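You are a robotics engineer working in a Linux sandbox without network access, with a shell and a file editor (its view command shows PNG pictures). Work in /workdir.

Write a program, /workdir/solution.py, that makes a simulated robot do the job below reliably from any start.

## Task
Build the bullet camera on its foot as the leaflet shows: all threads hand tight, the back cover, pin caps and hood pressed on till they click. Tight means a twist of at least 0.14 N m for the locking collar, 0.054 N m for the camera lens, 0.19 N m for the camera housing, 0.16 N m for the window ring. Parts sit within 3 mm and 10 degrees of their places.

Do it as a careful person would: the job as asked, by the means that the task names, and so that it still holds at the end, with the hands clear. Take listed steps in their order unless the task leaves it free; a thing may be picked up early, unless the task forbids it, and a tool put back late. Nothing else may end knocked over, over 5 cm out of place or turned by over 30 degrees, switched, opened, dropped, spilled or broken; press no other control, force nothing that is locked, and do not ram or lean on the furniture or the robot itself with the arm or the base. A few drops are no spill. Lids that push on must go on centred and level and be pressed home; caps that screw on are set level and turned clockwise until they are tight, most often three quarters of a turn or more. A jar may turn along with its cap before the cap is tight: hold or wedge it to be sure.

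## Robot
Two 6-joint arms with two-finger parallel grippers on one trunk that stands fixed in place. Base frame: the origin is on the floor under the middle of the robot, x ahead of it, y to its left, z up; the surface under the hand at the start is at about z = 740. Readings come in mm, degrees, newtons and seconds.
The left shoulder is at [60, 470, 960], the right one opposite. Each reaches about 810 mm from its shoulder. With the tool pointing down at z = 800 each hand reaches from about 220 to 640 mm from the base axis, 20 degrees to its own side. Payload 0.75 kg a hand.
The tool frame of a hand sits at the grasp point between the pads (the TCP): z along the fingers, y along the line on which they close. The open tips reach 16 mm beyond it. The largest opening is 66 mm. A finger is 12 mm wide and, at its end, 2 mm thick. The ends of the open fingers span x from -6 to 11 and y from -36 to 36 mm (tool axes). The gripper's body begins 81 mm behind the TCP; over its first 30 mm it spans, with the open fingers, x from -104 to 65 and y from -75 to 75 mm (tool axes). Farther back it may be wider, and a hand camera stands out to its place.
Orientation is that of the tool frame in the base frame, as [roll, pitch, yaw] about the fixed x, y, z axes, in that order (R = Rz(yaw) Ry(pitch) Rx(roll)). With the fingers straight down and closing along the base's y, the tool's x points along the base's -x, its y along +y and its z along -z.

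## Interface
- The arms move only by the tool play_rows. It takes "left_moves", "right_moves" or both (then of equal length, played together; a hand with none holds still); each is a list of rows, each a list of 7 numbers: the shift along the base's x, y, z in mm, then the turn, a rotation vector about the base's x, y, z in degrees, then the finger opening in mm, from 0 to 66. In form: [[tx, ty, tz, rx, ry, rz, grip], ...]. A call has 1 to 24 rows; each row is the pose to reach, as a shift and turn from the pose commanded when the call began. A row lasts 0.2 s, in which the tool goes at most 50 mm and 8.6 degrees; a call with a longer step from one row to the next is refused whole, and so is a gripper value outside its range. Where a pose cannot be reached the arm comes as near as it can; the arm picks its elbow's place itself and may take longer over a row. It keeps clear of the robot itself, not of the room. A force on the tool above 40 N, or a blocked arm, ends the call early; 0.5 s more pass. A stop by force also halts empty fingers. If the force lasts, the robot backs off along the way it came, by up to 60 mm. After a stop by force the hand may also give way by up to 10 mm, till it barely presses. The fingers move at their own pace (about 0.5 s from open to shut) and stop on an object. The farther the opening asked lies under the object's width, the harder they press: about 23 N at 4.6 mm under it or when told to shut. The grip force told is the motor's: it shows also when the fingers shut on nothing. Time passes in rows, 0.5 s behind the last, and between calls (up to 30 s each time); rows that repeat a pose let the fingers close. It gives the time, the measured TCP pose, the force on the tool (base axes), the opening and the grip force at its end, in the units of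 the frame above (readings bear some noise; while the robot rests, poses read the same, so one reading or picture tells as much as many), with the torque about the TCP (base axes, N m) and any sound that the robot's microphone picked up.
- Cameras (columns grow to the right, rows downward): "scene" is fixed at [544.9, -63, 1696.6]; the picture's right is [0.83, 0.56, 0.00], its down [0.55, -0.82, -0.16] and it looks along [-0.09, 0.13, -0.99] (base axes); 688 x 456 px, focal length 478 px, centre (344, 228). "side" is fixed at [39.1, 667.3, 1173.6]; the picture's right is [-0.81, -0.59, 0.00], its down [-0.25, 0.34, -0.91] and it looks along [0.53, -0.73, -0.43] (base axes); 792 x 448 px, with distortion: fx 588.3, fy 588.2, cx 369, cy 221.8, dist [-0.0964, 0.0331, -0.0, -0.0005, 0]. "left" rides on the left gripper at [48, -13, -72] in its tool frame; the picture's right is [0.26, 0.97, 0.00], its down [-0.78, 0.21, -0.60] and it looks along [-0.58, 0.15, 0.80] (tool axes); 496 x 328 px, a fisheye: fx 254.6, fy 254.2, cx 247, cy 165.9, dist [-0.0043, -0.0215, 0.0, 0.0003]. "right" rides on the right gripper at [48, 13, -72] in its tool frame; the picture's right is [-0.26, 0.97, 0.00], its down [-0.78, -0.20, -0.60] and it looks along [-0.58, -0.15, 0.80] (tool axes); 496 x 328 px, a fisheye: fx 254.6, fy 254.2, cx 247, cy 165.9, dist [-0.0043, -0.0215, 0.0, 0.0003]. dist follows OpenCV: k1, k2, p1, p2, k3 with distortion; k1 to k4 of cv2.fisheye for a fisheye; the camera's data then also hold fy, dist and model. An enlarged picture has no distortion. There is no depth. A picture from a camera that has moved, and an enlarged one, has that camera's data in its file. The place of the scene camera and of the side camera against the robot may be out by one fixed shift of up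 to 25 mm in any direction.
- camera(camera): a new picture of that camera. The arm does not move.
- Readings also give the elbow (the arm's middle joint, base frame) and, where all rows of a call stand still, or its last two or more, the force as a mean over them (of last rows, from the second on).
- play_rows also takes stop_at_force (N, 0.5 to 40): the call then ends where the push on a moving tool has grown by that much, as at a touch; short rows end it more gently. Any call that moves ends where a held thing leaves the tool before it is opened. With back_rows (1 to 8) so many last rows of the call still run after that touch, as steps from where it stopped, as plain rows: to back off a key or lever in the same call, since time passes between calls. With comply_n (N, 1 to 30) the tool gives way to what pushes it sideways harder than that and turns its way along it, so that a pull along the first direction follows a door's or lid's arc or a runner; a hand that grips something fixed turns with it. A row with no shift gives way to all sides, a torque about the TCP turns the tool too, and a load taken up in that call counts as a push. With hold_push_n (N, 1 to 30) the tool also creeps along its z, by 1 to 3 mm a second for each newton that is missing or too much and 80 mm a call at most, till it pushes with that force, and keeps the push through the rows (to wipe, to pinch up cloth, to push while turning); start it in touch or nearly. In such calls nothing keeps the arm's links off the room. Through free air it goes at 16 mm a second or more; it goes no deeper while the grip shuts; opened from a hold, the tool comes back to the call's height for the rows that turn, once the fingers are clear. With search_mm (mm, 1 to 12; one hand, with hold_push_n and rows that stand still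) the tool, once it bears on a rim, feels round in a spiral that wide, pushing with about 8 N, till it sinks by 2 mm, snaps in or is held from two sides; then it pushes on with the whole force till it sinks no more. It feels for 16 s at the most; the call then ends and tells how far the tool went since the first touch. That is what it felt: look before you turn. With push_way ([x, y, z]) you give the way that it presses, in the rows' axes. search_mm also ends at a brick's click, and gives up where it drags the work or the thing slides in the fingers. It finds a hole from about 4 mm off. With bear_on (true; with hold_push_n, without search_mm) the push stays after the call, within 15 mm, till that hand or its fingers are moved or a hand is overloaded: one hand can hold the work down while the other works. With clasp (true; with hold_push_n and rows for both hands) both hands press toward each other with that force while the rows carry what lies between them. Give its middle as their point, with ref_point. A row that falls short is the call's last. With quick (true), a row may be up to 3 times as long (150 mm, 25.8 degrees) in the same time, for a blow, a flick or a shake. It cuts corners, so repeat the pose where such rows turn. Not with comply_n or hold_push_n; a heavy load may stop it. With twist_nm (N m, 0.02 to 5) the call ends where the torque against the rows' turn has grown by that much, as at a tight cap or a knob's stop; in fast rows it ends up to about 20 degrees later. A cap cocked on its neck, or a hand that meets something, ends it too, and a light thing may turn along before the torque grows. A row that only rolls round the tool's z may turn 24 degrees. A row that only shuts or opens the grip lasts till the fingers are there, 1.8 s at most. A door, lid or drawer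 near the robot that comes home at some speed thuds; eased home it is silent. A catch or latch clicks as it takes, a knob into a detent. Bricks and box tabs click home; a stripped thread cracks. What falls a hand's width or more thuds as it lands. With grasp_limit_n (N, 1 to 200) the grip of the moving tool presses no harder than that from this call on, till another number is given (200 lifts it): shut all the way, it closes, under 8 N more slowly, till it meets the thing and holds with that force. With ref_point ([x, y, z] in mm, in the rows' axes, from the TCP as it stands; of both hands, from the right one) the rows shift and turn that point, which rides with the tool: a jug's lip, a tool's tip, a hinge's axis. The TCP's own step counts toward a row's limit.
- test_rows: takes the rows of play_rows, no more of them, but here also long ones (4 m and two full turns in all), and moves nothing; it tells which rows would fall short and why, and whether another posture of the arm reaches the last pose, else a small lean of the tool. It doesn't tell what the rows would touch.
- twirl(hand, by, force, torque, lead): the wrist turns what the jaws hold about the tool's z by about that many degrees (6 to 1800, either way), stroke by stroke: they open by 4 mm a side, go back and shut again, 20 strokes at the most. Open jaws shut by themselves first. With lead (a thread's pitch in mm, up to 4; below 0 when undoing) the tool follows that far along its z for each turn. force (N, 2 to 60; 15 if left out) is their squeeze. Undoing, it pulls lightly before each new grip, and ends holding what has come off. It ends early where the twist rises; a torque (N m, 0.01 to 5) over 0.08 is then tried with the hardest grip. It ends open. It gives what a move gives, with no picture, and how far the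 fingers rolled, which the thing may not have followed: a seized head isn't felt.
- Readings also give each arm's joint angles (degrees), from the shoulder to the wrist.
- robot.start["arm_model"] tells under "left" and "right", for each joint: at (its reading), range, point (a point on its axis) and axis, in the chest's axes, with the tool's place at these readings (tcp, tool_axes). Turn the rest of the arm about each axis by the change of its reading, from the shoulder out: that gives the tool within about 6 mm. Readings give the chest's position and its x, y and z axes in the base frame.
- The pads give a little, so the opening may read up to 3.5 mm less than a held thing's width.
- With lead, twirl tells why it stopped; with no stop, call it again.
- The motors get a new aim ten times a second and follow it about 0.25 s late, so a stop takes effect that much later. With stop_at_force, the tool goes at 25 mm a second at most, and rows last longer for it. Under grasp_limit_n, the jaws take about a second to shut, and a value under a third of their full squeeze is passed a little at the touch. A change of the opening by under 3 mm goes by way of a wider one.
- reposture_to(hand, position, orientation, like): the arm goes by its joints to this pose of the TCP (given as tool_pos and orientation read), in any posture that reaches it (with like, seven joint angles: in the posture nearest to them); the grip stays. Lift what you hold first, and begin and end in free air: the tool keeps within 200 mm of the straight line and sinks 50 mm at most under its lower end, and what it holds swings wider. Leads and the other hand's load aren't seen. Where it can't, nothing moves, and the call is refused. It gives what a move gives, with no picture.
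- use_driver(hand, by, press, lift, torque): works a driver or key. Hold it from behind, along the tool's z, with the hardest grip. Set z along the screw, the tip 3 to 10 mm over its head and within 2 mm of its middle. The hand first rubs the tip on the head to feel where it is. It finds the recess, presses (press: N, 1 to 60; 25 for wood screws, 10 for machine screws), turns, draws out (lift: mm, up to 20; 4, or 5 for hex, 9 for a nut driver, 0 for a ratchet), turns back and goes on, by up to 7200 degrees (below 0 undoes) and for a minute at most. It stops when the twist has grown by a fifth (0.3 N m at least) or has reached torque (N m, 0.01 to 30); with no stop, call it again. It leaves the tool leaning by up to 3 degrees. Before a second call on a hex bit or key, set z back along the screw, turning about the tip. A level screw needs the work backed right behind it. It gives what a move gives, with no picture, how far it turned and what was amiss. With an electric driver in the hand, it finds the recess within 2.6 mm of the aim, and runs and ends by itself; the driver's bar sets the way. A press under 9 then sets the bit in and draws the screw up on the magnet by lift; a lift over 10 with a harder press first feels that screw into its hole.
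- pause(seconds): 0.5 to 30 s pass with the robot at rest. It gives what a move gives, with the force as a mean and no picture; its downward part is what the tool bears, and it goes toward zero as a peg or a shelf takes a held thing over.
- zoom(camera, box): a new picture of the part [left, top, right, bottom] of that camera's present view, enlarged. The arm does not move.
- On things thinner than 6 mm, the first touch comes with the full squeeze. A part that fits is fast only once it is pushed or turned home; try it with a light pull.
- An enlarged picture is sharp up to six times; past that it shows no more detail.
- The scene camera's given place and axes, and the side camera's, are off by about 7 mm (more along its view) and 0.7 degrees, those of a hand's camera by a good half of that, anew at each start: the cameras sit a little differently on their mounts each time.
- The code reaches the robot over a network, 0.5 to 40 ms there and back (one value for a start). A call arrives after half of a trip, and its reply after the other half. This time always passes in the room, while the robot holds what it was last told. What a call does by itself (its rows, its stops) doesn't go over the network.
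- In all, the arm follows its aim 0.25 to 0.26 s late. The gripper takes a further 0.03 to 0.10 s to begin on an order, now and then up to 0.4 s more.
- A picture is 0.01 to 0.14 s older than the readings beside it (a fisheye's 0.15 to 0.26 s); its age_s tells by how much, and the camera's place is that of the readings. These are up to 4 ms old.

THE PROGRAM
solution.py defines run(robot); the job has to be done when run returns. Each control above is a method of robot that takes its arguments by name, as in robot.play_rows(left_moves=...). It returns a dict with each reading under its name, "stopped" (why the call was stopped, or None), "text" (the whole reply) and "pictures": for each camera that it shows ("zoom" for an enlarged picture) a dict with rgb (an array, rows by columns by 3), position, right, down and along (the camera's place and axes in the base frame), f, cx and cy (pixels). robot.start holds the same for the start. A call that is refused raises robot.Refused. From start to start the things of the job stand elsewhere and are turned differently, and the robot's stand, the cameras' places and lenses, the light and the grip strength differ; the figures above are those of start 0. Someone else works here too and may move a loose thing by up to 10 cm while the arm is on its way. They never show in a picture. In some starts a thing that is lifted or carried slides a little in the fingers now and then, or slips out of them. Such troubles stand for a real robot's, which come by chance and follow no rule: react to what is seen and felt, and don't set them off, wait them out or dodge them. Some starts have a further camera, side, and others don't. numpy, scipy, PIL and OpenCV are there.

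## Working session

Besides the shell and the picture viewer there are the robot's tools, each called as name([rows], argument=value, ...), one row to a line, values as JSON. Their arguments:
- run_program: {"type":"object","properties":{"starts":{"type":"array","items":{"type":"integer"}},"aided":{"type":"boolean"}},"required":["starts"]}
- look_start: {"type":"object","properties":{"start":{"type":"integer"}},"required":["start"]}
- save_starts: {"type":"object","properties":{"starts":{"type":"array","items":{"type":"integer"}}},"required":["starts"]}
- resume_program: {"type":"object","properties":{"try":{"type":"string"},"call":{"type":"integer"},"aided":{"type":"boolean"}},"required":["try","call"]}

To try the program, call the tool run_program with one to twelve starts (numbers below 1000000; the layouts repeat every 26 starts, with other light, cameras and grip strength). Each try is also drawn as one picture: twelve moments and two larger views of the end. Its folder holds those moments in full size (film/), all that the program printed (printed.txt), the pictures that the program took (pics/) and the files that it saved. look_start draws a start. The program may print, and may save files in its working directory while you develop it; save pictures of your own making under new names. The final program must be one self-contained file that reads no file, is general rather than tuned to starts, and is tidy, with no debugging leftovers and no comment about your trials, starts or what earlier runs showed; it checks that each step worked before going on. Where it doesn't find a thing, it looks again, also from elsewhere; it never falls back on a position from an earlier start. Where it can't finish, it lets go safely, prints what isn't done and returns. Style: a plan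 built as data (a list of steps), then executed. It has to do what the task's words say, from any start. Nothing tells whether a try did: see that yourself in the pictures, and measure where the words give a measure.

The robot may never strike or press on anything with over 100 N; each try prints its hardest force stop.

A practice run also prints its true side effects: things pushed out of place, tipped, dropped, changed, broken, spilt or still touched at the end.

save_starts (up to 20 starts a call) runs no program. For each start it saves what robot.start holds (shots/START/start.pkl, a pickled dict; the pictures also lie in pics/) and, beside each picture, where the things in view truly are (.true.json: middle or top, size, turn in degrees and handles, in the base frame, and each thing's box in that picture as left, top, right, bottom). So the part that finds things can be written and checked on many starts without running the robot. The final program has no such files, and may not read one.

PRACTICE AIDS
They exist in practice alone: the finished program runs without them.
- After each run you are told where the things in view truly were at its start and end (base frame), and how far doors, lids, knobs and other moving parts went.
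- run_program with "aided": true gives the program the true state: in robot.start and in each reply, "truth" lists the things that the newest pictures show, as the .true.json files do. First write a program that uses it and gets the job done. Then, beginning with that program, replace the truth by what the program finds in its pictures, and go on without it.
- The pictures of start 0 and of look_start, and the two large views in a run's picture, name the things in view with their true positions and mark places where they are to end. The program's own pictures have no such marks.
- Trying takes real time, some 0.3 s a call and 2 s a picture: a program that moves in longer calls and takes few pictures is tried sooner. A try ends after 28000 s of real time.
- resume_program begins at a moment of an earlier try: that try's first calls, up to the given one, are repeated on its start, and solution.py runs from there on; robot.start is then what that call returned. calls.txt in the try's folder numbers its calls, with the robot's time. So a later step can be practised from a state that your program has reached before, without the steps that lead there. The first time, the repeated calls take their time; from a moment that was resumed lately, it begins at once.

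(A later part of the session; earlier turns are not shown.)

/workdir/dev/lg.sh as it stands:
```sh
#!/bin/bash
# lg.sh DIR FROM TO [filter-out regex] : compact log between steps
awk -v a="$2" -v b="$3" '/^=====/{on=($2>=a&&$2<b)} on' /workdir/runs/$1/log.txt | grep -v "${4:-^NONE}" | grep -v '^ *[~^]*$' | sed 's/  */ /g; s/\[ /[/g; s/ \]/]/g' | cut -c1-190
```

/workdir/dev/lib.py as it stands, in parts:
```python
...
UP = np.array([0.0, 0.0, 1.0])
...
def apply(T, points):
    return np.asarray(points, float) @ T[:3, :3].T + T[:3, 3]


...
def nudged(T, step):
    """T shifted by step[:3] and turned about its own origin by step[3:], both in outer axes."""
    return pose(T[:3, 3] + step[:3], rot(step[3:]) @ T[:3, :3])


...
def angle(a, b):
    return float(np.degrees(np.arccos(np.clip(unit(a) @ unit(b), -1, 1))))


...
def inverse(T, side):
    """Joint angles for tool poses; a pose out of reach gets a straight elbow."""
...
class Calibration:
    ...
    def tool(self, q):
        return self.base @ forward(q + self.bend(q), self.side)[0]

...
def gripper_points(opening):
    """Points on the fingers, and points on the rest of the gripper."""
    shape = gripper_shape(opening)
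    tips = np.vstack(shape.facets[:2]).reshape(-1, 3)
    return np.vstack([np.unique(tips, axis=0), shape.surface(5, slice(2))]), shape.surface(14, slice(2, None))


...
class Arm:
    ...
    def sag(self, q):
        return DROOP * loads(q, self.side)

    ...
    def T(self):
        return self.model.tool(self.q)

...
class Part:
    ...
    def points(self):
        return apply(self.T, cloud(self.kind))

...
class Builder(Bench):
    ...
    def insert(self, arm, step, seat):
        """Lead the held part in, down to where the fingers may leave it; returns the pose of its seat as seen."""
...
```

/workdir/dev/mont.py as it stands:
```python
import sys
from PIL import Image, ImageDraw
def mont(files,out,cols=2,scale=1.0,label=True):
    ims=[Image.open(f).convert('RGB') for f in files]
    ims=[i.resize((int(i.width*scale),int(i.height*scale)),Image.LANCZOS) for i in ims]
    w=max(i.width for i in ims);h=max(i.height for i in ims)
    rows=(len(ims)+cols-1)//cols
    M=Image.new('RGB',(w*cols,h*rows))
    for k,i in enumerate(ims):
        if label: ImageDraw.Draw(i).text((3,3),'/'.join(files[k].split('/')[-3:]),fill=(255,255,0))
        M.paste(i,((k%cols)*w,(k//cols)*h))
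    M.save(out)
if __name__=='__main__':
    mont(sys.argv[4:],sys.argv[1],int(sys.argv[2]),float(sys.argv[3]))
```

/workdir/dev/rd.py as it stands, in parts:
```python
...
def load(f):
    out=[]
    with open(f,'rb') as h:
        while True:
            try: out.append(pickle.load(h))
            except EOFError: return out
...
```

run_program(starts=[2,9,16,21,22,25,5], aided=true)

```text
start 2: the program ran to its end; ended at 656 s after 517 calls; force stops 0; side effects: none; picture: runs/032_start2/film.png
truly, at the start (base frame, mm): sealing ring middle [575.0, 251.0, 760.0], turned -90.0 degrees; power board middle [485.0, 255.0, 763.0], turned -90.0 degrees; sensor board middle [395.0, 255.0, 763.0], turned -90.0 degrees; infrared board middle [395.0, 175.0, 762.0], turned -90.0 degrees; short spacer middle [354.0, 287.0, 755.0], turned 67.0 degrees; short spacer middle [610.0, -89.0, 755.0], turned -68.0 degrees; short spacer middle [491.0, -38.0, 755.0], turned -168.0 degrees; short spacer middle [353.0, 65.0, 755.0], turned -36.0 degrees; locking collar middle [538.0, -119.0, 756.0], turned -149.0 degrees; back cover middle [613.0, 113.0, 788.0], turned -88.0 degrees; camera lens middle [463.0, -140.0, 763.0], turned 60.0 degrees; pin cap middle [340.0, -168.0, 756.0], turned -104.0 degrees; pin cap middle [455.0, 31.0, 756.0], turned 123.0 degrees; camera housing middle [325.0, -219.0, 777.0], turned 92.0 degrees; window ring middle [322.0, -39.0, 758.0], turned 133.0 degrees; sun hood middle [562.0, -191.0, 773.0], turned -105.0 degrees
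truly, at the end (base frame, mm): sealing ring middle [530.0, 19.0, 808.0], turned -133.0 degrees; power board middle [485.0, 255.0, 763.0], turned -90.0 degrees; sensor board middle [395.0, 255.0, 763.0], turned -90.0 degrees; infrared board middle [395.0, 175.0, 762.0], turned -90.0 degrees; short spacer middle [354.0, 287.0, 755.0], turned 67.0 degrees; short spacer middle [610.0, -89.0, 755.0], turned -68.0 degrees; short spacer middle [491.0, -38.0, 755.0], turned -168.0 degrees; short spacer middle [353.0, 65.0, 755.0], turned -36.0 degrees; locking collar middle [538.0, -119.0, 756.0], turned -149.0 degrees; back cover middle [530.0, 20.0, 814.0], turned -90.0 degrees; camera lens middle [463.0, -140.0, 763.0], turned 60.0 degrees; pin cap middle [340.0, -168.0, 756.0], turned -104.0 degrees; pin cap middle [455.0, 31.0, 756.0], turned 123.0 degrees; camera housing middle [530.0, 20.0, 837.0], turned -10.0 degrees; window ring middle [530.0, 20.0, 867.0], turned 122.0 degrees; sun hood middle [530.0, 20.0, 872.0], turned -91.0 degrees

start 9: the program ran to its end; ended at 113 s after 98 calls; force stops 0; side effects: cam seal is still touched; cam seal does not stay where it was left; picture: runs/032_start9/film.png
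truly, at the start (base frame, mm): sealing ring middle [575.0, 251.0, 760.0], turned -90.0 degrees; power board middle [485.0, 255.0, 763.0], turned -90.0 degrees; sensor board middle [395.0, 255.0, 763.0], turned -90.0 degrees; infrared board middle [395.0, 175.0, 762.0], turned -90.0 degrees; short spacer middle [476.0, 0.0, 755.0], turned 23.0 degrees; short spacer middle [462.0, 140.0, 755.0], turned -97.0 degrees; short spacer middle [614.0, 192.0, 755.0], turned 20.0 degrees; short spacer middle [347.0, 96.0, 755.0], turned -21.0 degrees; locking collar middle [330.0, 2.0, 756.0], turned 167.0 degrees; back cover middle [322.0, 174.0, 788.0], turned 20.0 degrees; camera lens middle [413.0, -113.0, 763.0], turned -51.0 degrees; pin cap middle [445.0, 167.0, 756.0], turned 155.0 degrees; pin cap middle [301.0, -175.0, 746.0], turned -172.0 degrees; camera housing middle [331.0, -94.0, 777.0], turned -17.0 degrees; window ring middle [597.0, -105.0, 758.0], turned -60.0 degrees; sun hood middle [383.0, -263.0, 773.0], turned 79.0 degrees
truly, at the end (base frame, mm): sealing ring middle [529.0, 18.0, 833.0], turned -140.0 degrees; power board middle [485.0, 255.0, 763.0], turned -90.0 degrees; sensor board middle [395.0, 255.0, 763.0], turned -90.0 degrees; infrared board middle [395.0, 175.0, 762.0], turned -90.0 degrees; short spacer middle [476.0, 0.0, 755.0], turned 23.0 degrees; short spacer middle [462.0, 140.0, 755.0], turned -97.0 degrees; short spacer middle [614.0, 192.0, 755.0], turned 20.0 degrees; locking collar middle [330.0, 2.0, 756.0], turned 167.0 degrees; back cover middle [530.0, 20.0, 814.0], turned -89.0 degrees; camera lens middle [413.0, -113.0, 763.0], turned -51.0 degrees; pin cap middle [445.0, 167.0, 756.0], turned 155.0 degrees; pin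 cap middle [301.0, -175.0, 746.0], turned -172.0 degrees; camera housing middle [331.0, -94.0, 777.0], turned -17.0 degrees; window ring middle [597.0, -105.0, 758.0], turned -60.0 degrees; sun hood middle [383.0, -263.0, 773.0], turned 79.0 degrees; camera foot middle [530.0, 20.0, 771.0], turned -90.0 degrees

start 16: the program ran to its end; ended at 281 s after 271 calls; force stops 0; side effects: none; picture: runs/032_start16/film.png
truly, at the start (base frame, mm): sealing ring middle [575.0, 251.0, 760.0], turned -90.0 degrees; power board middle [485.0, 255.0, 763.0], turned -90.0 degrees; sensor board middle [395.0, 255.0, 763.0], turned -90.0 degrees; infrared board middle [395.0, 175.0, 762.0], turned -90.0 degrees; short spacer middle [490.0, -189.0, 755.0], turned 148.0 degrees; short spacer middle [357.0, -219.0, 755.0], turned 27.0 degrees; short spacer middle [469.0, 188.0, 755.0], turned -79.0 degrees; short spacer middle [545.0, 197.0, 755.0], turned -178.0 degrees; locking collar middle [391.0, -110.0, 756.0], turned -30.0 degrees; back cover middle [327.0, 46.0, 788.0], turned 85.0 degrees; camera lens middle [490.0, -92.0, 763.0], turned 149.0 degrees; pin cap middle [347.0, 220.0, 756.0], turned -9.0 degrees; pin cap middle [440.0, -219.0, 756.0], turned 157.0 degrees; camera housing middle [507.0, 122.0, 777.0], turned 126.0 degrees; window ring middle [619.0, -18.0, 758.0], turned 49.0 degrees; sun hood middle [514.0, -264.0, 773.0], turned -14.0 degrees
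truly, at the end (base frame, mm): sealing ring middle [530.0, 20.0, 808.0], turned -140.0 degrees; power board middle [485.0, 255.0, 763.0], turned -90.0 degrees; sensor board middle [395.0, 255.0, 763.0], turned -90.0 degrees; infrared board middle [395.0, 175.0, 762.0], turned -90.0 degrees; short spacer middle [490.0, -189.0, 755.0], turned 148.0 degrees; short spacer middle [357.0, -219.0, 755.0], turned 27.0 degrees; short spacer middle [469.0, 188.0, 755.0], turned -79.0 degrees; short spacer middle [545.0, 197.0, 755.0], turned -177.0 degrees; locking collar middle [391.0, -110.0, 756.0], turned -30.0 degrees; back cover middle [530.0, 20.0, 814.0], turned 90.0 degrees; camera lens middle [490.0, -92.0, 763.0], turned 149.0 degrees; pin cap middle [347.0, 220.0, 756.0], turned -9.0 degrees; pin cap middle [440.0, -219.0, 756.0], turned 157.0 degrees; camera housing middle [428.0, 99.0, 777.0], turned 128.0 degrees; window ring middle [619.0, -18.0, 758.0], turned 49.0 degrees; sun hood middle [514.0, -264.0, 773.0], turned -14.0 degrees

start 21: the program ran to its end; ended at 126 s after 107 calls; force stops 0; side effects: none; picture: runs/032_start21/film.png
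truly, at the start (base frame, mm): sealing ring middle [575.0, 251.0, 760.0], turned -90.0 degrees; power board middle [485.0, 255.0, 763.0], turned -90.0 degrees; sensor board middle [395.0, 255.0, 763.0], turned -90.0 degrees; infrared board middle [395.0, 175.0, 762.0], turned -90.0 degrees; short spacer middle [420.0, -133.0, 755.0], turned 68.0 degrees; short spacer middle [298.0, -112.0, 745.0], turned 72.0 degrees; short spacer middle [293.0, 138.0, 745.0], turned 36.0 degrees; short spacer middle [481.0, -95.0, 755.0], turned 33.0 degrees; locking collar middle [420.0, 40.0, 756.0], turned 176.0 degrees; back cover middle [622.0, 72.0, 788.0], turned -33.0 degrees; camera lens middle [570.0, -275.0, 763.0], turned 26.0 degrees; pin cap middle [329.0, -140.0, 756.0], turned -148.0 degrees; pin cap middle [525.0, 136.0, 756.0], turned -96.0 degrees; camera housing middle [463.0, -271.0, 777.0], turned -156.0 degrees; window ring middle [377.0, -225.0, 758.0], turned -79.0 degrees; sun hood middle [565.0, -215.0, 773.0], turned -90.0 degrees
truly, at the end (base frame, mm): sealing ring middle [575.0, 251.0, 760.0], turned -90.0 degrees; power board middle [485.0, 255.0, 763.0], turned -90.0 degrees; sensor board middle [395.0, 255.0, 763.0], turned -90.0 degrees; infrared board middle [395.0, 175.0, 762.0], turned -90.0 degrees; short spacer middle [420.0, -133.0, 755.0], turned 68.0 degrees; short spacer middle [298.0, -112.0, 745.0], turned 72.0 degrees; short spacer middle [293.0, 138.0, 745.0], turned 36.0 degrees; short spacer middle [481.0, -95.0, 755.0], turned 33.0 degrees; locking collar middle [420.0, 40.0, 756.0], turned 176.0 degrees; back cover middle [582.0, 68.0, 773.0], turned 76.0 degrees; camera lens middle [570.0, -275.0, 763.0], turned 26.0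 degrees; pin cap middle [329.0, -140.0, 756.0], turned -148.0 degrees; pin cap middle [525.0, 136.0, 756.0], turned -96.0 degrees; camera housing middle [463.0, -271.0, 777.0], turned -156.0 degrees; window ring middle [377.0, -225.0, 758.0], turned -79.0 degrees; sun hood middle [565.0, -215.0, 773.0], turned -90.0 degrees

start 22: the program ran to its end; ended at 664 s after 617 calls; force stops 0; side effects: cam keeper is still touched; cam keeper does not stay where it was left; picture: runs/032_start22/film.png
truly, at the start (base frame, mm): sealing ring middle [575.0, 201.0, 760.0], turned -90.0 degrees; power board middle [485.0, 205.0, 763.0], turned -90.0 degrees; sensor board middle [395.0, 205.0, 763.0], turned -90.0 degrees; infrared board middle [395.0, 125.0, 762.0], turned -90.0 degrees; short spacer middle [382.0, -39.0, 755.0], turned 147.0 degrees; short spacer middle [422.0, 18.0, 755.0], turned -52.0 degrees; short spacer middle [301.0, 34.0, 745.0], turned 125.0 degrees; short spacer middle [365.0, 50.0, 755.0], turned -111.0 degrees; locking collar middle [506.0, -98.0, 756.0], turned -113.0 degrees; back cover middle [304.0, 193.0, 778.0], turned 19.0 degrees; camera lens middle [287.0, 77.0, 753.0], turned 89.0 degrees; pin cap middle [322.0, -246.0, 756.0], turned -69.0 degrees; pin cap middle [395.0, -329.0, 756.0], turned -96.0 degrees; camera housing middle [582.0, -136.0, 777.0], turned 158.0 degrees; window ring middle [326.0, -104.0, 758.0], turned -97.0 degrees; sun hood middle [531.0, -296.0, 773.0], turned -161.0 degrees
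truly, at the end (base frame, mm): sealing ring middle [575.0, 201.0, 760.0], turned -90.0 degrees; power board middle [530.0, -30.0, 822.0], turned -91.0 degrees; sensor board middle [530.0, -30.0, 835.0], turned -92.0 degrees; infrared board middle [530.0, -30.0, 847.0], turned -91.0 degrees; short spacer middle [530.0, -47.0, 824.0], turned 105.0 degrees; short spacer middle [530.0, -47.0, 837.0], turned -81.0 degrees; short spacer middle [530.0, -13.0, 837.0], turned 153.0 degrees; short spacer middle [530.0, -12.0, 824.0], turned -146.0 degrees; locking collar middle [506.0, -98.0, 756.0], turned -113.0 degrees; back cover middle [530.0, -30.0, 814.0], turned -91.0 degrees; camera lens middle [530.0, -30.0, 847.0], turned 38.0 degrees; pin cap middle [534.0, -48.0, 880.0], turned -140.0 degrees; pin cap middle [395.0, -329.0, 756.0], turned -97.0 degrees; camera housing middle [582.0, -136.0, 777.0], turned 158.0 degrees; window ring middle [326.0, -104.0, 758.0], turned -97.0 degrees; sun hood middle [531.0, -296.0, 773.0], turned -161.0 degrees

start 25: the program ran to its end; ended at 712 s after 674 calls; force stops 0; side effects: none; picture: runs/032_start25/film.png
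truly, at the start (base frame, mm): sealing ring middle [575.0, 251.0, 760.0], turned -90.0 degrees; power board middle [485.0, 255.0, 763.0], turned -90.0 degrees; sensor board middle [395.0, 255.0, 763.0], turned -90.0 degrees; infrared board middle [395.0, 175.0, 762.0], turned -90.0 degrees; short spacer middle [606.0, 199.0, 755.0], turned -41.0 degrees; short spacer middle [432.0, -137.0, 755.0], turned -161.0 degrees; short spacer middle [323.0, 88.0, 755.0], turned 104.0 degrees; short spacer middle [393.0, -278.0, 755.0], turned 38.0 degrees; locking collar middle [557.0, 107.0, 756.0], turned 60.0 degrees; back cover middle [628.0, 125.0, 788.0], turned -16.0 degrees; camera lens middle [623.0, -127.0, 763.0], turned 173.0 degrees; pin cap middle [564.0, -49.0, 756.0], turned 91.0 degrees; pin cap middle [443.0, -298.0, 746.0], turned -150.0 degrees; camera housing middle [613.0, 24.0, 777.0], turned 55.0 degrees; window ring middle [412.0, -11.0, 758.0], turned 120.0 degrees; sun hood middle [586.0, -194.0, 773.0], turned 73.0 degrees
truly, at the end (base frame, mm): sealing ring middle [575.0, 251.0, 760.0], turned -90.0 degrees; power board middle [530.0, 20.0, 822.0], turned -91.0 degrees; sensor board middle [531.0, 19.0, 835.0], turned -92.0 degrees; infrared board middle [531.0, 19.0, 847.0], turned -91.0 degrees; short spacer middle [531.0, 37.0, 837.0], turned -66.0 degrees; short spacer middle [531.0, 3.0, 824.0], turned -68.0 degrees; short spacer middle [531.0, 37.0, 824.0], turned -4.0 degrees; short spacer middle [530.0, 3.0, 837.0], turned 161.0 degrees; locking collar middle [557.0, 107.0, 756.0], turned 60.0 degrees; back cover middle [531.0, 20.0, 814.0], turned -91.0 degrees; camera lens middle [531.0, 19.0, 849.0], turned 5.0 degrees; pin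 cap middle [530.0, 3.0, 851.0], turned 108.0 degrees; pin cap middle [531.0, 37.0, 852.0], turned 128.0 degrees; camera housing middle [613.0, 24.0, 777.0], turned 55.0 degrees; window ring middle [412.0, -11.0, 758.0], turned 120.0 degrees; sun hood middle [586.0, -194.0, 773.0], turned 73.0 degrees

start 5: the program ran to its end; ended at 156 s after 142 calls; force stops 0; side effects: cam spacer is still touched; cam spacer does not stay where it was left; picture: runs/032_start5/film.png
truly, at the start (base frame, mm): sealing ring middle [575.0, 251.0, 760.0], turned -90.0 degrees; power board middle [485.0, 255.0, 763.0], turned -90.0 degrees; sensor board middle [395.0, 255.0, 763.0], turned -90.0 degrees; infrared board middle [395.0, 175.0, 762.0], turned -90.0 degrees; short spacer middle [340.0, 312.0, 755.0], turned 65.0 degrees; short spacer middle [612.0, 167.0, 755.0], turned 106.0 degrees; short spacer middle [436.0, 285.0, 755.0], turned 42.0 degrees; short spacer middle [394.0, -225.0, 755.0], turned -144.0 degrees; locking collar middle [290.0, 212.0, 746.0], turned -79.0 degrees; back cover middle [612.0, 61.0, 788.0], turned -47.0 degrees; camera lens middle [311.0, 161.0, 753.0], turned 45.0 degrees; pin cap middle [579.0, -77.0, 756.0], turned 39.0 degrees; pin cap middle [327.0, -121.0, 756.0], turned 178.0 degrees; camera housing middle [345.0, -210.0, 777.0], turned 1.0 degrees; window ring middle [397.0, -64.0, 758.0], turned 140.0 degrees; sun hood middle [526.0, -203.0, 773.0], turned 111.0 degrees
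truly, at the end (base frame, mm): sealing ring middle [575.0, 251.0, 760.0], turned -90.0 degrees; power board middle [531.0, 20.0, 822.0], turned -89.0 degrees; sensor board middle [395.0, 255.0, 763.0], turned -90.0 degrees; infrared board middle [395.0, 175.0, 762.0], turned -90.0 degrees; short spacer middle [340.0, 312.0, 755.0], turned 65.0 degrees; short spacer middle [612.0, 167.0, 755.0], turned 106.0 degrees; short spacer middle [436.0, 285.0, 755.0], turned 42.0 degrees; short spacer middle [526.0, 2.0, 870.0], turned 118.0 degrees; locking collar middle [290.0, 212.0, 746.0], turned -79.0 degrees; back cover middle [531.0, 20.0, 814.0], turned -89.0 degrees; camera lens middle [311.0, 161.0, 753.0], turned 45.0 degrees; pin cap middle [579.0, -77.0, 756.0], turned 39.0 degrees; pin cap middle [327.0, -121.0, 756.0], turned 178.0 degrees; camera housing middle [345.0, -210.0, 777.0], turned 1.0 degrees; window ring middle [397.0, -64.0, 758.0], turned 140.0 degrees; sun hood middle [526.0, -203.0, 773.0], turned 111.0 degrees
```

```bash
cd /workdir; for s in 2 9 16 21 22 25 5; do echo "#### $s"; grep "CHECK" runs/032_start$s/log.txt | awk '{printf "%s:%s ",$2,$6}'; echo; grep -v '^ *[~^]*$' runs/032_start$s/log.txt | grep  "TROUBLE\|Error\|Refused\|STOPPED\|unsettled" | cut -c1-170; done
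```

```text
#### 2
s1:50.2 s2:95.4 s13:135.5 s14:362.6 s15:573.7 end:655.5 
#### 9
s1:49.3 s2:94.6 
TROUBLE the seal does not sit in the fingers as it should
#### 16
s1:50.5 s2:91.3 s13:132.1 
TROUBLE the housing could not be brought into a fit grasp
#### 21
s1:51.0 
TROUBLE the cover could not be brought into a fit grasp
#### 22
s1:49.9 s3:91.8 s4:130.8 s5:203.0 s6:251.5 s7:294.5 s8:338.1 s9:382.3 s10:591.2 s11:644.8 
TROUBLE the cap does not sit in the fingers as it should
#### 25
s1:51.0 s3:90.6 s4:129.9 s5:189.5 s6:234.7 s7:274.4 s8:315.4 s9:418.0 s10:499.3 s11:531.9 s12:602.9 end:711.9 
TROUBLE the fingers missed the lens
unsettled [0.92 0.2  5.98]
#### 5
s1:48.5 s3:89.3 s4:131.5 
TROUBLE the spacer does not sit in the fingers as it should
```

```bash
cd /workdir; F="^lower\|^settled\|File\|^ [a-z]\|^Trace\|^ck.Tr\|^arrived"; echo 9; dev/lg.sh 032_start9 2 3 "$F"; echo 5;  dev/lg.sh 032_start5 4 5 "$F"; echo 22; dev/lg.sh 032_start22 11 12 "$F"; echo 21; dev/lg.sh 032_start21 1 2 "$F"; echo 16; dev/lg.sh 032_start16 13 14 "$F" | head -20
```

```text
9
===== 2 seal
plan seal direct 3.29 best 3.29 left lean 25 goal [-0.38 -0.28 56.] yaw -50 t 94.6
seen v18 seal 0.96/218 [-1. 0.3 -0.7 0.3 0.2 0.] at [44. 231.3 7.3] tilt 0.3 TRUE 45 231 8.0 y0 t0
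closed 54.5
stack v19 0.76/523 [-0.1 -0.1 -0.3 -0.1 -0.4 0.4] at [-0.5 -0.4 25.7] tilt 0.4 [-0.5 -0.9 1.5]
held v19 seal 0.34/320 [-0.2 -0. 1. -1.3 0.4 0.] at [-1.2 -2. 79.5] tilt 1.2 TRUE -1 -2 81.0 y-50 t4
TROUBLE the seal does not sit in the fingers as it should
 try: run2(Spy(robot))
 try: b.put_on(step,part)
 goal = self.insert(arm, step, seat)
 goal = self.hover(arm, step, seat)
 self.measure_held(arm, views)
 raise Trouble(f"the {part.kind} does not sit in the fingers as it should")
5
===== 4 spacer
plan spacer direct 3.83 best 3.83 right lean 30 goal [0.51 -16.78 68.6] yaw -150 t 131.5
seen v27 spacer 0.94/90 [-0.7 -0.5 0.8 0.8 0.6 0.] at [-136.7 -245.5 0.3] tilt 1.0 TRUE -136 -245 -0.5 y-54 t0
closed 7.8
stack v28 0.84/294 [-1.1 -0.8 1. -0.1 -0.1 0.1] at [-0.6 -0.6 27.] tilt 0.2 [1.6 0.4 -2.8]
held v28 spacer 0.21/24 [-0.4 -0.4 0.4 -0.4 0.3 0.] at [-3.7 -16.7 113.1] tilt 0.4 TRUE -4 -18 114.5 y-152 t2
TROUBLE the spacer does not sit in the fingers as it should
 try: run2(Spy(robot))
 try: b.put_on(step,part)
 goal = self.insert(arm, step, seat)
 goal = self.hover(arm, step, seat)
 self.measure_held(arm, views)
 raise Trouble(f"the {part.kind} does not sit in the fingers as it should")
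22
===== 11 cap
plan cap direct 3.45 best 3.45 right lean 25 goal [-0.38 -17.51 93.8] yaw -51 t 644.8
seen v134 cap 0.98/86 [-1.2 2.4 -0.5 0.2 0.1 -0.] at [-209.2 -213.6 -0.5] tilt 0.3 TRUE -208 -216 0.0 y21 t0
closed 7.8
stack v135 0.77/228 [0.5 0.1 0.6 0.1 -0.3 -0.1] at [0.5 -0.4 26.6] tilt 0.3 [0.1 0.1 -0.7]
held v135 cap 0.36/113 [-0.3 -1.3 -3.6 -2.1 -0.1 0.] at [-3.2 -16.7 105.5] tilt 2.0 TRUE -3 -16 113.0 y-49 t1
stack v137 0.84/209 [-0.3 -0.2 0.4 0.1 -0.3 0.] at [0.3 -0.6 26.4] tilt 0.3 [0.2 0.3 -0.7]
held v137 cap 0.30/110 [0.1 0.2 0.2 0.9 -0.5 -0.] at [3.6 -18.8 116.7] tilt 1.7 TRUE 4 -18 124.0 y-50 t3
TROUBLE the cap does not sit in the fingers as it should
 try: run2(Spy(robot))
 try: b.put_on(step,part)
 goal = self.insert(arm, step, seat)
 goal = self.hover(arm, step, seat)
 self.measure_held(arm, views)
 raise Trouble(f"the {part.kind} does not sit in the fingers as it should")
21
===== 1 cover
plan cover direct 4.2 best 4.2 left lean 40 goal [0. 0. 26.] yaw 0 t 51.0
seen v11 cover 0.10/225 [1.4 0.5 0. -0.1 0.1 1.2] at [93.4 52.5 0.] tilt 0.1 TRUE 54 49 -15.0 y173 t112
closed 0.0
plan cover direct 4.27 best 4.27 left lean 40 goal [0. 0. 26.] yaw 0 t 62.7
seen v12 cover 0.11/209 [1.3 2.4 0. -0.1 0.1 2.1] at [94.7 54.9 0.] tilt 0.2 TRUE 54 49 -15.0 y173 t112
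closed 0.0
plan cover direct 4.32 best 4.32 left lean 40 goal [0. 0. 26.] yaw 0 t 70.9
seen v13 cover 0.11/204 [0.7 -0.5 0. 0. 0. -0.7] at [95.4 54.5 0.1] tilt 0.2 TRUE 54 49 -15.0 y173 t112
closed 0.0
plan cover direct 4.35 best 4.35 left lean 40 goal [0. 0. 26.] yaw 0 t 80.7
seen v14 cover 0.11/202 [-0.2 0.8 -0.1 -0.1 0.1 0.5] at [95.2 55.3 -0.] tilt 0.3 TRUE 54 49 -15.0 y173 t112
closed 0.0
plan cover direct 4.32 best 4.32 left lean 40 goal [0. 0. 26.] yaw 0 t 90.2
seen v15 cover 0.10/219 [-0.9 -0.4 -0.1 0.1 -0. -0.1] at [94.3 54.9 -0.1] tilt 0.2 TRUE 54 49 -15.0 y173 t112
closed 0.0
plan cover direct 4.3 best 4.3 left lean 40 goal [0. 0. 26.] yaw 0 t 98.5
seen v16 cover 0.10/218 [-1. 0.7 -0. 0. -0.1 -2.] at [93.4 55.6 -0.1] tilt 0.2 TRUE 54 49 -15.0 y173 t112
closed 0.0
plan cover direct 4.17 best 4.17 left lean 40 goal [0. 0. 26.] yaw 0 t 106.8
seen v17 cover 0.11/210 [1.5 1. 0.2 -0.1 -0. 0.1] at [94.8 56.6 0.1] tilt 0.2 TRUE 52 48 -15.0 y166 t113
closed 0.0
plan cover direct 4.19 best 4.19 left lean 40 goal [0. 0. 26.] yaw 0 t 115.3
seen v18 cover 0.11/209 [-0.1 -0.1 -0. -0.1 -0. 0.] at [94.8 56.5 0.1] tilt 0.2 TRUE 52 48 -15.0 y166 t113
closed 0.0
TROUBLE the cover could not be brought into a fit grasp
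 try: run2(Spy(robot))
 try: b.put_on(step,part)
 arm, seat = self.fetch(step, part)
 raise Trouble(f"the {step.kind} could not be brought into a fit grasp")
16
===== 13 housing
plan housing direct 1.44 best 1.44 left lean 25 goal [0.31 0.74 60.4] yaw -170 t 132.1
seen v25 housing 0.02/255 [-0.1 0.4 0. -0. -0. 0.] at [-23.1 102.4 0.] tilt 0.0 TRUE -102 79 0.0 y-142 t0
closed 0.0
plan housing direct 1.44 best 1.44 left lean 25 goal [0.31 0.74 60.4] yaw -170 t 148.7
seen v26 housing 0.02/261 [-0.5 0.4 -0. -0. -0. 0.] at [-23.6 102.8 -0.] tilt 0.0 TRUE -102 79 0.0 y-142 t0
closed 0.0
plan housing direct 1.44 best 1.44 left lean 25 goal [0.31 0.74 60.4] yaw -170 t 170.2
seen v27 housing 0.02/257 [-0. 0. 0. 0. -0. 0.] at [-23.6 102.8 -0.] tilt 0.0 TRUE -102 79 0.0 y-142 t0
closed 0.0
plan housing direct 1.44 best 1.44 left lean 25 goal [0.31 0.74 60.4] yaw -170 t 187.5
seen v28 housing 0.02/260 [-0.7 -0.5 -0. 0. -0. 0.] at [-24.3 102.3 -0.] tilt 0.1 TRUE -102 79 0.0 y-142 t0
closed 0.0
plan housing direct 1.44 best 1.44 left lean 25 goal [0.31 0.74 60.4] yaw -170 t 206.5
seen v29 housing 0.03/260 [-0.7 0.1 -0. -0. -0. 0.] at [-25. 102.4 -0.1] tilt 0.1 TRUE -102 79 0.0 y-142 t0
closed 0.0
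plan housing direct 1.45 best 1.45 left lean 25 goal [0.31 0.74 60.4] yaw -170 t 228.7
seen v30 housing 0.03/262 [0.5 0.6 0. -0. 0. 0.] at [-24.6 103. -0.] tilt 0.1 TRUE -102 79 0.0 y-142 t0
closed 0.0
plan housing direct 1.45 best 1.45 left lean 25 goal [0.31 0.74 60.4] yaw -170 t 245.9
```

```bash
cd /workdir; python - <<'E'
import sys; sys.path.insert(0,'/workdir/dev'); from rd import *
for run,nm in (('032_start21','back cover'),('032_start16','camera housing')):
  L=load(f'/workdir/runs/{run}/calls.pkl'); last=None
  for n,name,kw,r in L:
    for t in r.get('truth',[]):
        if t['name']==nm and (t['centre'],t['tilt'])!=last: last=t['centre'],t['tilt']; print(run,n,name,r.get('time'),t)
    if r.get('heard'): print(n,r['heard'])
  print([(n,name,list(kw)[0],r.get('time')) for n,name,kw,r in L[36:43]])
E
python dev/mont.py /tmp/a.png 4 0.8 runs/032_start21/v011*.jpg runs/032_start9/v019*.jpg runs/032_start9/v020*.jpg runs/032_start5/v028*.jpg runs/032_start5/v029*.jpg runs/032_start22/v135*.jpg runs/032_start22/v136*.jpg runs/032_start22/v137*.jpg
```

```text
032_start21 1 play_rows 2.4 {'name': 'back cover', 'centre': [622.0, 72.0, 788.0], 'size': [56.0, 56.0, 76.0], 'yaw': -33.0, 'tilt': 0, 'foot_top_z': [750.0, 826.0]}
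032_start21 40 play_rows 55.8 {'name': 'back cover', 'centre': [587.0, 83.0, 775.0], 'size': [56.0, 56.0, 76.0], 'yaw': 90.0, 'tilt': 104, 'foot_top_z': [730.0, 820.0]}
032_start21 41 play_rows 56.6 {'name': 'back cover', 'centre': [584.0, 69.0, 773.0], 'size': [56.0, 56.0, 76.0], 'yaw': 83.0, 'tilt': 112, 'foot_top_z': [723.0, 823.0]}
032_start21 88 play_rows 105.4 {'name': 'back cover', 'centre': [582.0, 68.0, 773.0], 'size': [56.0, 56.0, 76.0], 'yaw': 76.0, 'tilt': 113, 'foot_top_z': [723.0, 822.0]}
[(37, 'camera', 'camera', None), (38, 'play_rows', 'right_moves', 51.0), (39, 'camera', 'camera', None), (40, 'play_rows', 'left_moves', 55.8), (41, 'play_rows', 'left_moves', 56.6), (42, 'zoom', 'camera', None), (43, 'play_rows', 'left_moves', 58.1)]
032_start16 1 play_rows 2.6 {'name': 'camera housing', 'centre': [507.0, 122.0, 777.0], 'size': [56.0, 56.0, 54.0], 'yaw': 126.0, 'tilt': 0, 'foot_top_z': [750.0, 804.0]}
74 snap
032_start16 119 play_rows 135.0 {'name': 'camera housing', 'centre': [428.0, 99.0, 777.0], 'size': [56.0, 56.0, 54.0], 'yaw': 128.0, 'tilt': 0, 'foot_top_z': [750.0, 804.0]}
[(37, 'camera', 'camera', None), (38, 'play_rows', 'right_moves', 50.5), (39, 'camera', 'camera', None), (40, 'play_rows', 'left_moves', 55.2), (41, 'play_rows', 'left_moves', 56.0), (42, 'zoom', 'camera', None), (43, 'play_rows', 'left_moves', 57.5)]
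```

View /tmp/a.png

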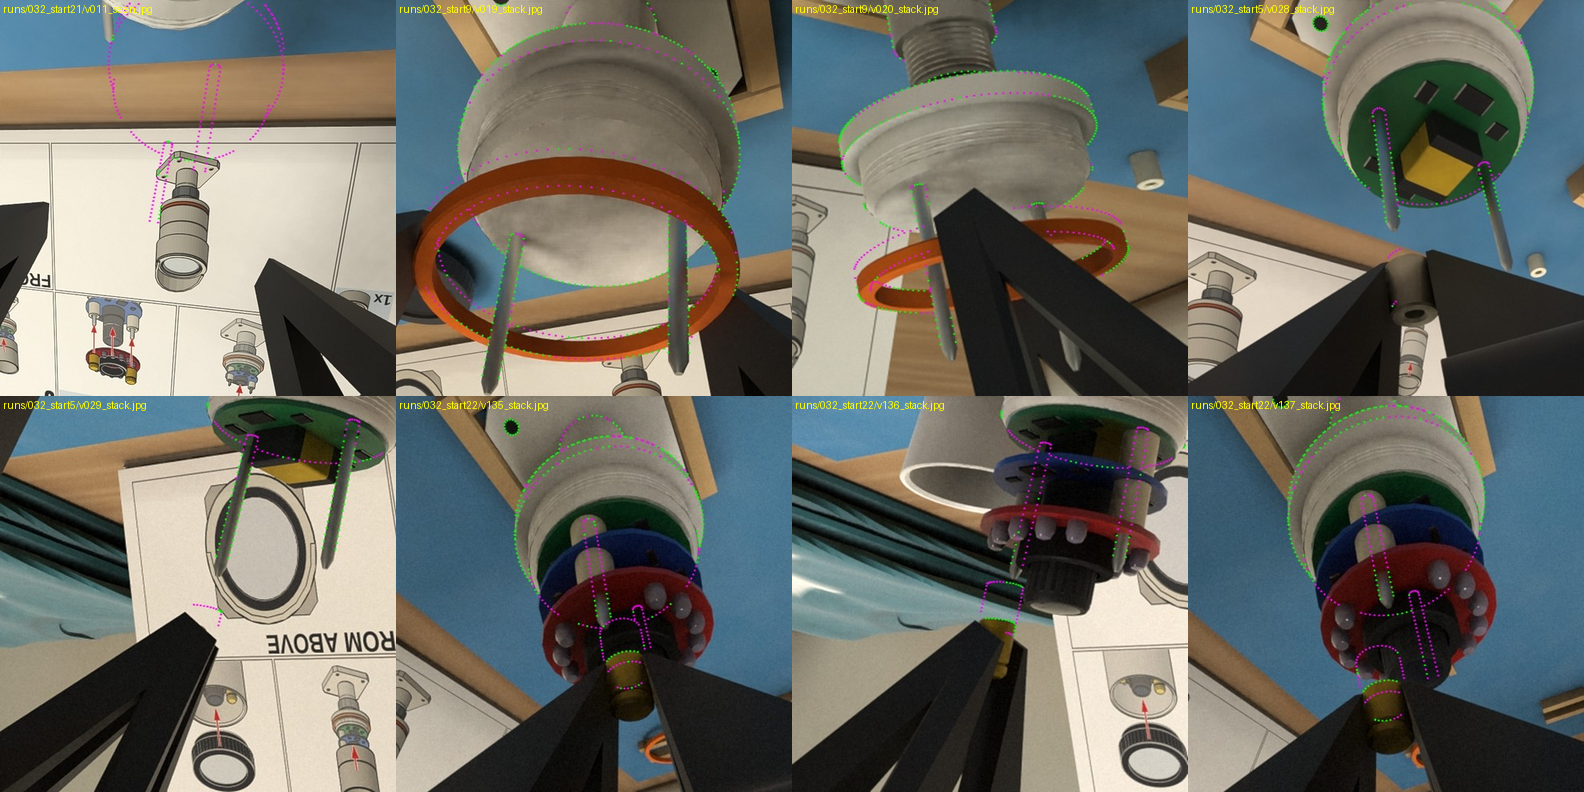

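```bash
cd /workdir; ls runs/032_start21/film; cat runs/032_start21/printed.txt | head; python - <<'E'
import sys; sys.path.insert(0,'/workdir/dev'); from rd import *
L=load('/workdir/runs/032_start21/calls.pkl')
b=ck('032_start21/ck_s1.pkl'); a=b.arms[0]
n,name,kw,r=L[39]; print(r.get('heard'),r['left_force'])
cov=[p for p in b.parts if p.kind=='cover'][0]
for row in kw['left_moves']:
    q=inverse(nudged(a.command,np.array(row[:6])),1); q=q+a.sag(q); T=a.model.tool(q)
    P=apply(T,np.vstack(gripper_points(62)))
    print(T[:3,3],'lean %.0f'%angle(T[:3,2],-UP),'min dist to cover %.1f'%cdist(P,cov.points[::5]).min())
E
```

```text
00_0s.png
01_12s.png
02_28s.png
03_43s.png
04_51s.png
05_63s.png
06_68s.png
07_81s.png
08_92s.png
09_103s.png
10_115s.png
11_126s.png
None [-0.4, 0.4, 4.0]
[-185.88  410.24  267.76] lean 4 min dist to cover 443.8
[-164.81  402.5   267.08] lean 5 min dist to cover 427.9
[-134.13  388.97  264.76] lean 7 min dist to cover 401.2
[-104.66  373.2   260.92] lean 10 min dist to cover 373.1
[-76.65 355.31 255.61] lean 12 min dist to cover 344.2
[-50.3  335.47 248.91] lean 15 min dist to cover 314.8
[-25.88 313.88 240.9 ] lean 17 min dist to cover 284.9
[ -3.47 290.63 231.62] lean 19 min dist to cover 254.6
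[ 16.75 265.91 221.12] lean 22 min dist to cover 223.9
[ 34.62 239.92 209.49] lean 24 min dist to cover 193.0
[ 49.99 212.89 196.81] lean 27 min dist to cover 162.1
[ 62.76 185.   183.14] lean 29 min dist to cover 130.7
[ 72.85 156.47 168.54] lean 31 min dist to cover 99.4
[ 80.15 127.53 153.1 ] lean 34 min dist to cover 69.4
[ 84.62  98.44 136.92] lean 36 min dist to cover 43.9
[ 86.21  69.42 120.07] lean 38 min dist to cover 34.1
[ 85.69  50.78 108.19] lean 40 min dist to cover 32.8
[82.69 53.14 90.44] lean 39 min dist to cover 25.7
```

```bash
cd /workdir; for f in runs/03[12]_start*/log.txt; do awk '/^plan/{h=$7;l=$9} /^seen/{s=$0} /^closed/{c=1} /^held/&&c{c=0; print FILENAME, h, l, s, "|", $0}' $f; done | sed 's/runs\///; s/\/log.txt//; s/  */ /g; s/\[ /[/g; s/ \]/]/g; s/seen v[0-9]* //; s/held v[0-9]* [a-z]* //' | python -c "
import sys,re
for l in sys.stdin:
    a,b=l.split('|'); n=lambda s:[float(x) for x in s.split()]
    try:
        A=re.findall(r'\[(.*?)\]',a); B=re.findall(r'\[(.*?)\]',b); ta=n(re.search(r'TRUE (\S+ \S+ \S+)',a)[1]); tb=n(re.search(r'TRUE (\S+ \S+ \S+)',b)[1])
        s=n(A[1]); d=n(B[0]); h=n(B[1])
        print(*a.split()[:4],'at %4.0f %4.0f'%tuple(ta[:2]),'seen-true %4.1f %4.1f'%(s[0]-ta[0],s[1]-ta[1]),'| held',b.split()[0],'z corr %4.1f'%(tb[2]-h[2]+d[2]),'xy %4.1f %4.1f'%tuple(d[:2]),b.split()[-1])
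    except Exception as e: pass
"
```

```text
031_start16 left 25 cover at -203   26 seen-true -0.5  0.6 | held 0.56/503 z corr  0.0 xy  0.4 -0.1 t1
031_start2 left 30 cover at   83   93 seen-true -0.5  0.5 | held 0.82/523 z corr -0.1 xy -0.1 -0.2 t0
031_start2 left 25 seal at   45  231 seen-true -0.7  0.2 | held 0.92/317 z corr  1.0 xy -0.1  0.2 t2
031_start2 right 35 housing at -205 -239 seen-true  1.8  0.4 | held 0.67/311 z corr -5.4 xy  2.5  2.8 t2
031_start2 left 25 window at -208  -59 seen-true -0.6  0.1 | held 0.61/560 z corr  0.4 xy  0.5 -0.1 t1
031_start21 left 40 cover at   92   52 seen-true -0.5  0.4 | held 0.87/583 z corr -1.5 xy -0.1  0.1 t0
031_start21 left 30 power at  -45  235 seen-true -0.9  1.0 | held 0.83/277 z corr -0.4 xy -0.5  1.2 t3
031_start21 right 35 spacer at -110 -153 seen-true -0.5  0.7 | held 0.67/49 z corr  3.5 xy -1.6 -1.6 t1
031_start21 left 25 spacer at -237  118 seen-true -1.2  0.3 | held 0.84/56 z corr  0.0 xy -1.6  1.3 t1
031_start21 left 35 sensor at -135  235 seen-true -1.1  0.9 | held 0.69/282 z corr  0.1 xy -0.2  1.1 t4
031_start21 right 35 spacer at  -49 -115 seen-true  0.4  0.5 | held 0.82/56 z corr  0.0 xy  0.1  0.2 t1
031_start22 left 35 cover at -226  223 seen-true -2.2 -0.3 | held 0.81/541 z corr  0.2 xy  1.3 -1.2 t1
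031_start22 left 35 power at  -45  235 seen-true -1.1  0.6 | held 0.52/282 z corr  1.6 xy -0.4  1.0 t3
031_start22 right 20 spacer at -148   -9 seen-true  0.5  0.0 | held 0.78/58 z corr  1.3 xy  2.0  1.3 t0
031_start25 left 30 cover at   98  105 seen-true -1.2  0.1 | held 0.83/549 z corr  0.0 xy -0.1  0.6 t0
031_start25 left 30 power at  -45  235 seen-true -1.4  0.4 | held 0.86/296 z corr  0.1 xy -0.2  1.2 t1
031_start25 right 30 spacer at  -98 -157 seen-true -1.7 -0.1 | held 0.41/68 z corr  2.6 xy  0.3 -0.0 t0
031_start5 left 25 collar at -240  192 seen-true  1.6 -0.5 | held 0.67/208 z corr  1.2 xy -0.2 -0.0 t1
031_start5 left 35 cover at   82   41 seen-true -0.4 -0.1 | held 0.85/556 z corr  0.3 xy  0.1  0.2 t1
031_start9 left 25 cover at -208  154 seen-true -1.7 -0.3 | held 0.81/525 z corr  0.3 xy -0.8  0.2 t0
031_start9 left 25 seal at   45  231 seen-true -0.8  0.9 | held 0.53/323 z corr  1.2 xy -0.5 -0.2 t3
032_start16 left 25 cover at -203   26 seen-true -0.5  0.4 | held 0.83/505 z corr -0.4 xy  0.2  0.1 t0
032_start16 left 25 seal at   45  231 seen-true  0.9 -0.4 | held 0.92/290 z corr  1.0 xy -1.4  1.2 t0
032_start2 left 30 cover at   83   93 seen-true -0.6  0.8 | held 0.83/532 z corr  0.3 xy  0.0 -0.1 t0
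032_start2 left 25 seal at   45  231 seen-true -0.5  0.3 | held 0.47/322 z corr  1.0 xy -1.3  0.3 t4
032_start2 right 35 housing at -205 -239 seen-true  1.9  0.3 | held 0.68/315 z corr  0.4 xy  1.7  1.6 t0
032_start2 left 25 window at -208  -59 seen-true -0.1 -0.3 | held 0.62/576 z corr -0.7 xy  0.0  0.0 t1
032_start2 right 35 hood at   32 -211 seen-true  0.0  0.1 | held 0.43/558 z corr  1.5 xy  0.6  1.4 t0
032_start22 left 35 cover at -226  223 seen-true -1.9 -0.4 | held 0.82/553 z corr -0.8 xy  0.0 -0.2 t0
032_start22 left 35 power at  -45  235 seen-true -1.0  0.8 | held 0.88/278 z corr  1.3 xy -0.2  0.5 t4
032_start22 right 20 spacer at -148   -9 seen-true  0.6  0.0 | held 0.74/58 z corr  1.3 xy  1.7  1.0 t1
032_start22 right 30 spacer at -165   80 seen-true  1.1  0.2 | held 0.49/51 z corr  3.5 xy -1.4 -2.7 t1
032_start22 left 40 sensor at -135  235 seen-true -0.6 -0.1 | held 0.83/275 z corr  0.9 xy -0.5  2.6 t2
032_start22 right 25 spacer at -108   48 seen-true  0.9  0.4 | held 0.83/48 z corr  2.2 xy -0.8 -0.7 t1
032_start22 right 30 spacer at -229   64 seen-true -0.5  0.7 | held 0.67/63 z corr -0.3 xy  0.7  0.5 t1
032_start22 right 25 lens at -243  107 seen-true  1.1  0.1 | held 0.78/235 z corr -0.6 xy  0.2 -0.6 t1
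032_start22 right 35 infrared at -135  155 seen-true  0.9  0.1 | held 0.50/288 z corr -1.1 xy  1.2  1.6 t4
032_start22 right 25 cap at -208 -216 seen-true -1.2  2.4 | held 0.36/113 z corr  3.9 xy -0.3 -1.3 t1
032_start25 left 30 cover at   98  105 seen-true -1.2  0.1 | held 0.87/549 z corr  0.0 xy -0.3  0.4 t0
032_start25 left 30 power at  -45  235 seen-true -1.7  0.6 | held 0.84/295 z corr  0.3 xy -0.2  0.8 t2
032_start25 right 30 spacer at  -98 -157 seen-true -1.5 -0.3 | held 0.76/54 z corr  2.3 xy  0.3  0.2 t1
032_start25 left 20 spacer at -207   68 seen-true -1.0 -0.9 | held 0.87/54 z corr  1.5 xy  0.3 -0.2 t1
032_start25 left 35 sensor at -135  235 seen-true -1.6  0.4 | held 0.62/307 z corr  1.9 xy  0.0  0.3 t2
032_start25 right 30 spacer at -137 -298 seen-true -2.4 -0.2 | held 0.56/64 z corr  2.9 xy  0.7  0.6 t0
032_start25 left 20 spacer at   76  179 seen-true -1.1  0.1 | held 0.79/62 z corr  2.7 xy  1.0 -0.6 t1
032_start25 right 30 lens at   93 -147 seen-true -0.7 -1.1 | held 0.77/245 z corr  0.2 xy -1.3 -1.0 t1
032_start25 left 35 infrared at -135  155 seen-true -1.0  0.6 | held 0.46/318 z corr  2.2 xy -0.2  0.6 t4
032_start25 right 40 cap at   34  -69 seen-true  0.1  0.2 | held 0.51/94 z corr  2.0 xy  0.2  0.3 t0
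032_start25 right 10 cap at  -87 -318 seen-true -1.1 -0.1 | held 0.95/39 z corr -0.0 xy  0.1 -0.3 t1
032_start25 left 25 cap at -169  -91 seen-true  0.8  0.3 | held 0.59/94 z corr  0.2 xy  0.0  1.1 t1
032_start5 left 35 cover at   82   41 seen-true -0.4 -0.2 | held 0.82/580 z corr  0.3 xy  0.1  0.5 t1
032_start5 left 30 power at  -45  235 seen-true  0.0  0.5 | held 0.83/283 z corr  0.9 xy -0.2  0.3 t2
032_start5 right 30 spacer at -136 -245 seen-true -0.7 -0.5 | held 0.21/24 z corr  1.8 xy -0.4 -0.4 t2
032_start9 left 25 cover at -208  154 seen-true -1.7 -0.6 | held 0.82/526 z corr -0.2 xy -0.2 -0.1 t1
032_start9 left 25 seal at   45  231 seen-true -1.0  0.3 | held 0.34/320 z corr  2.5 xy -0.2 -0.0 t4
```

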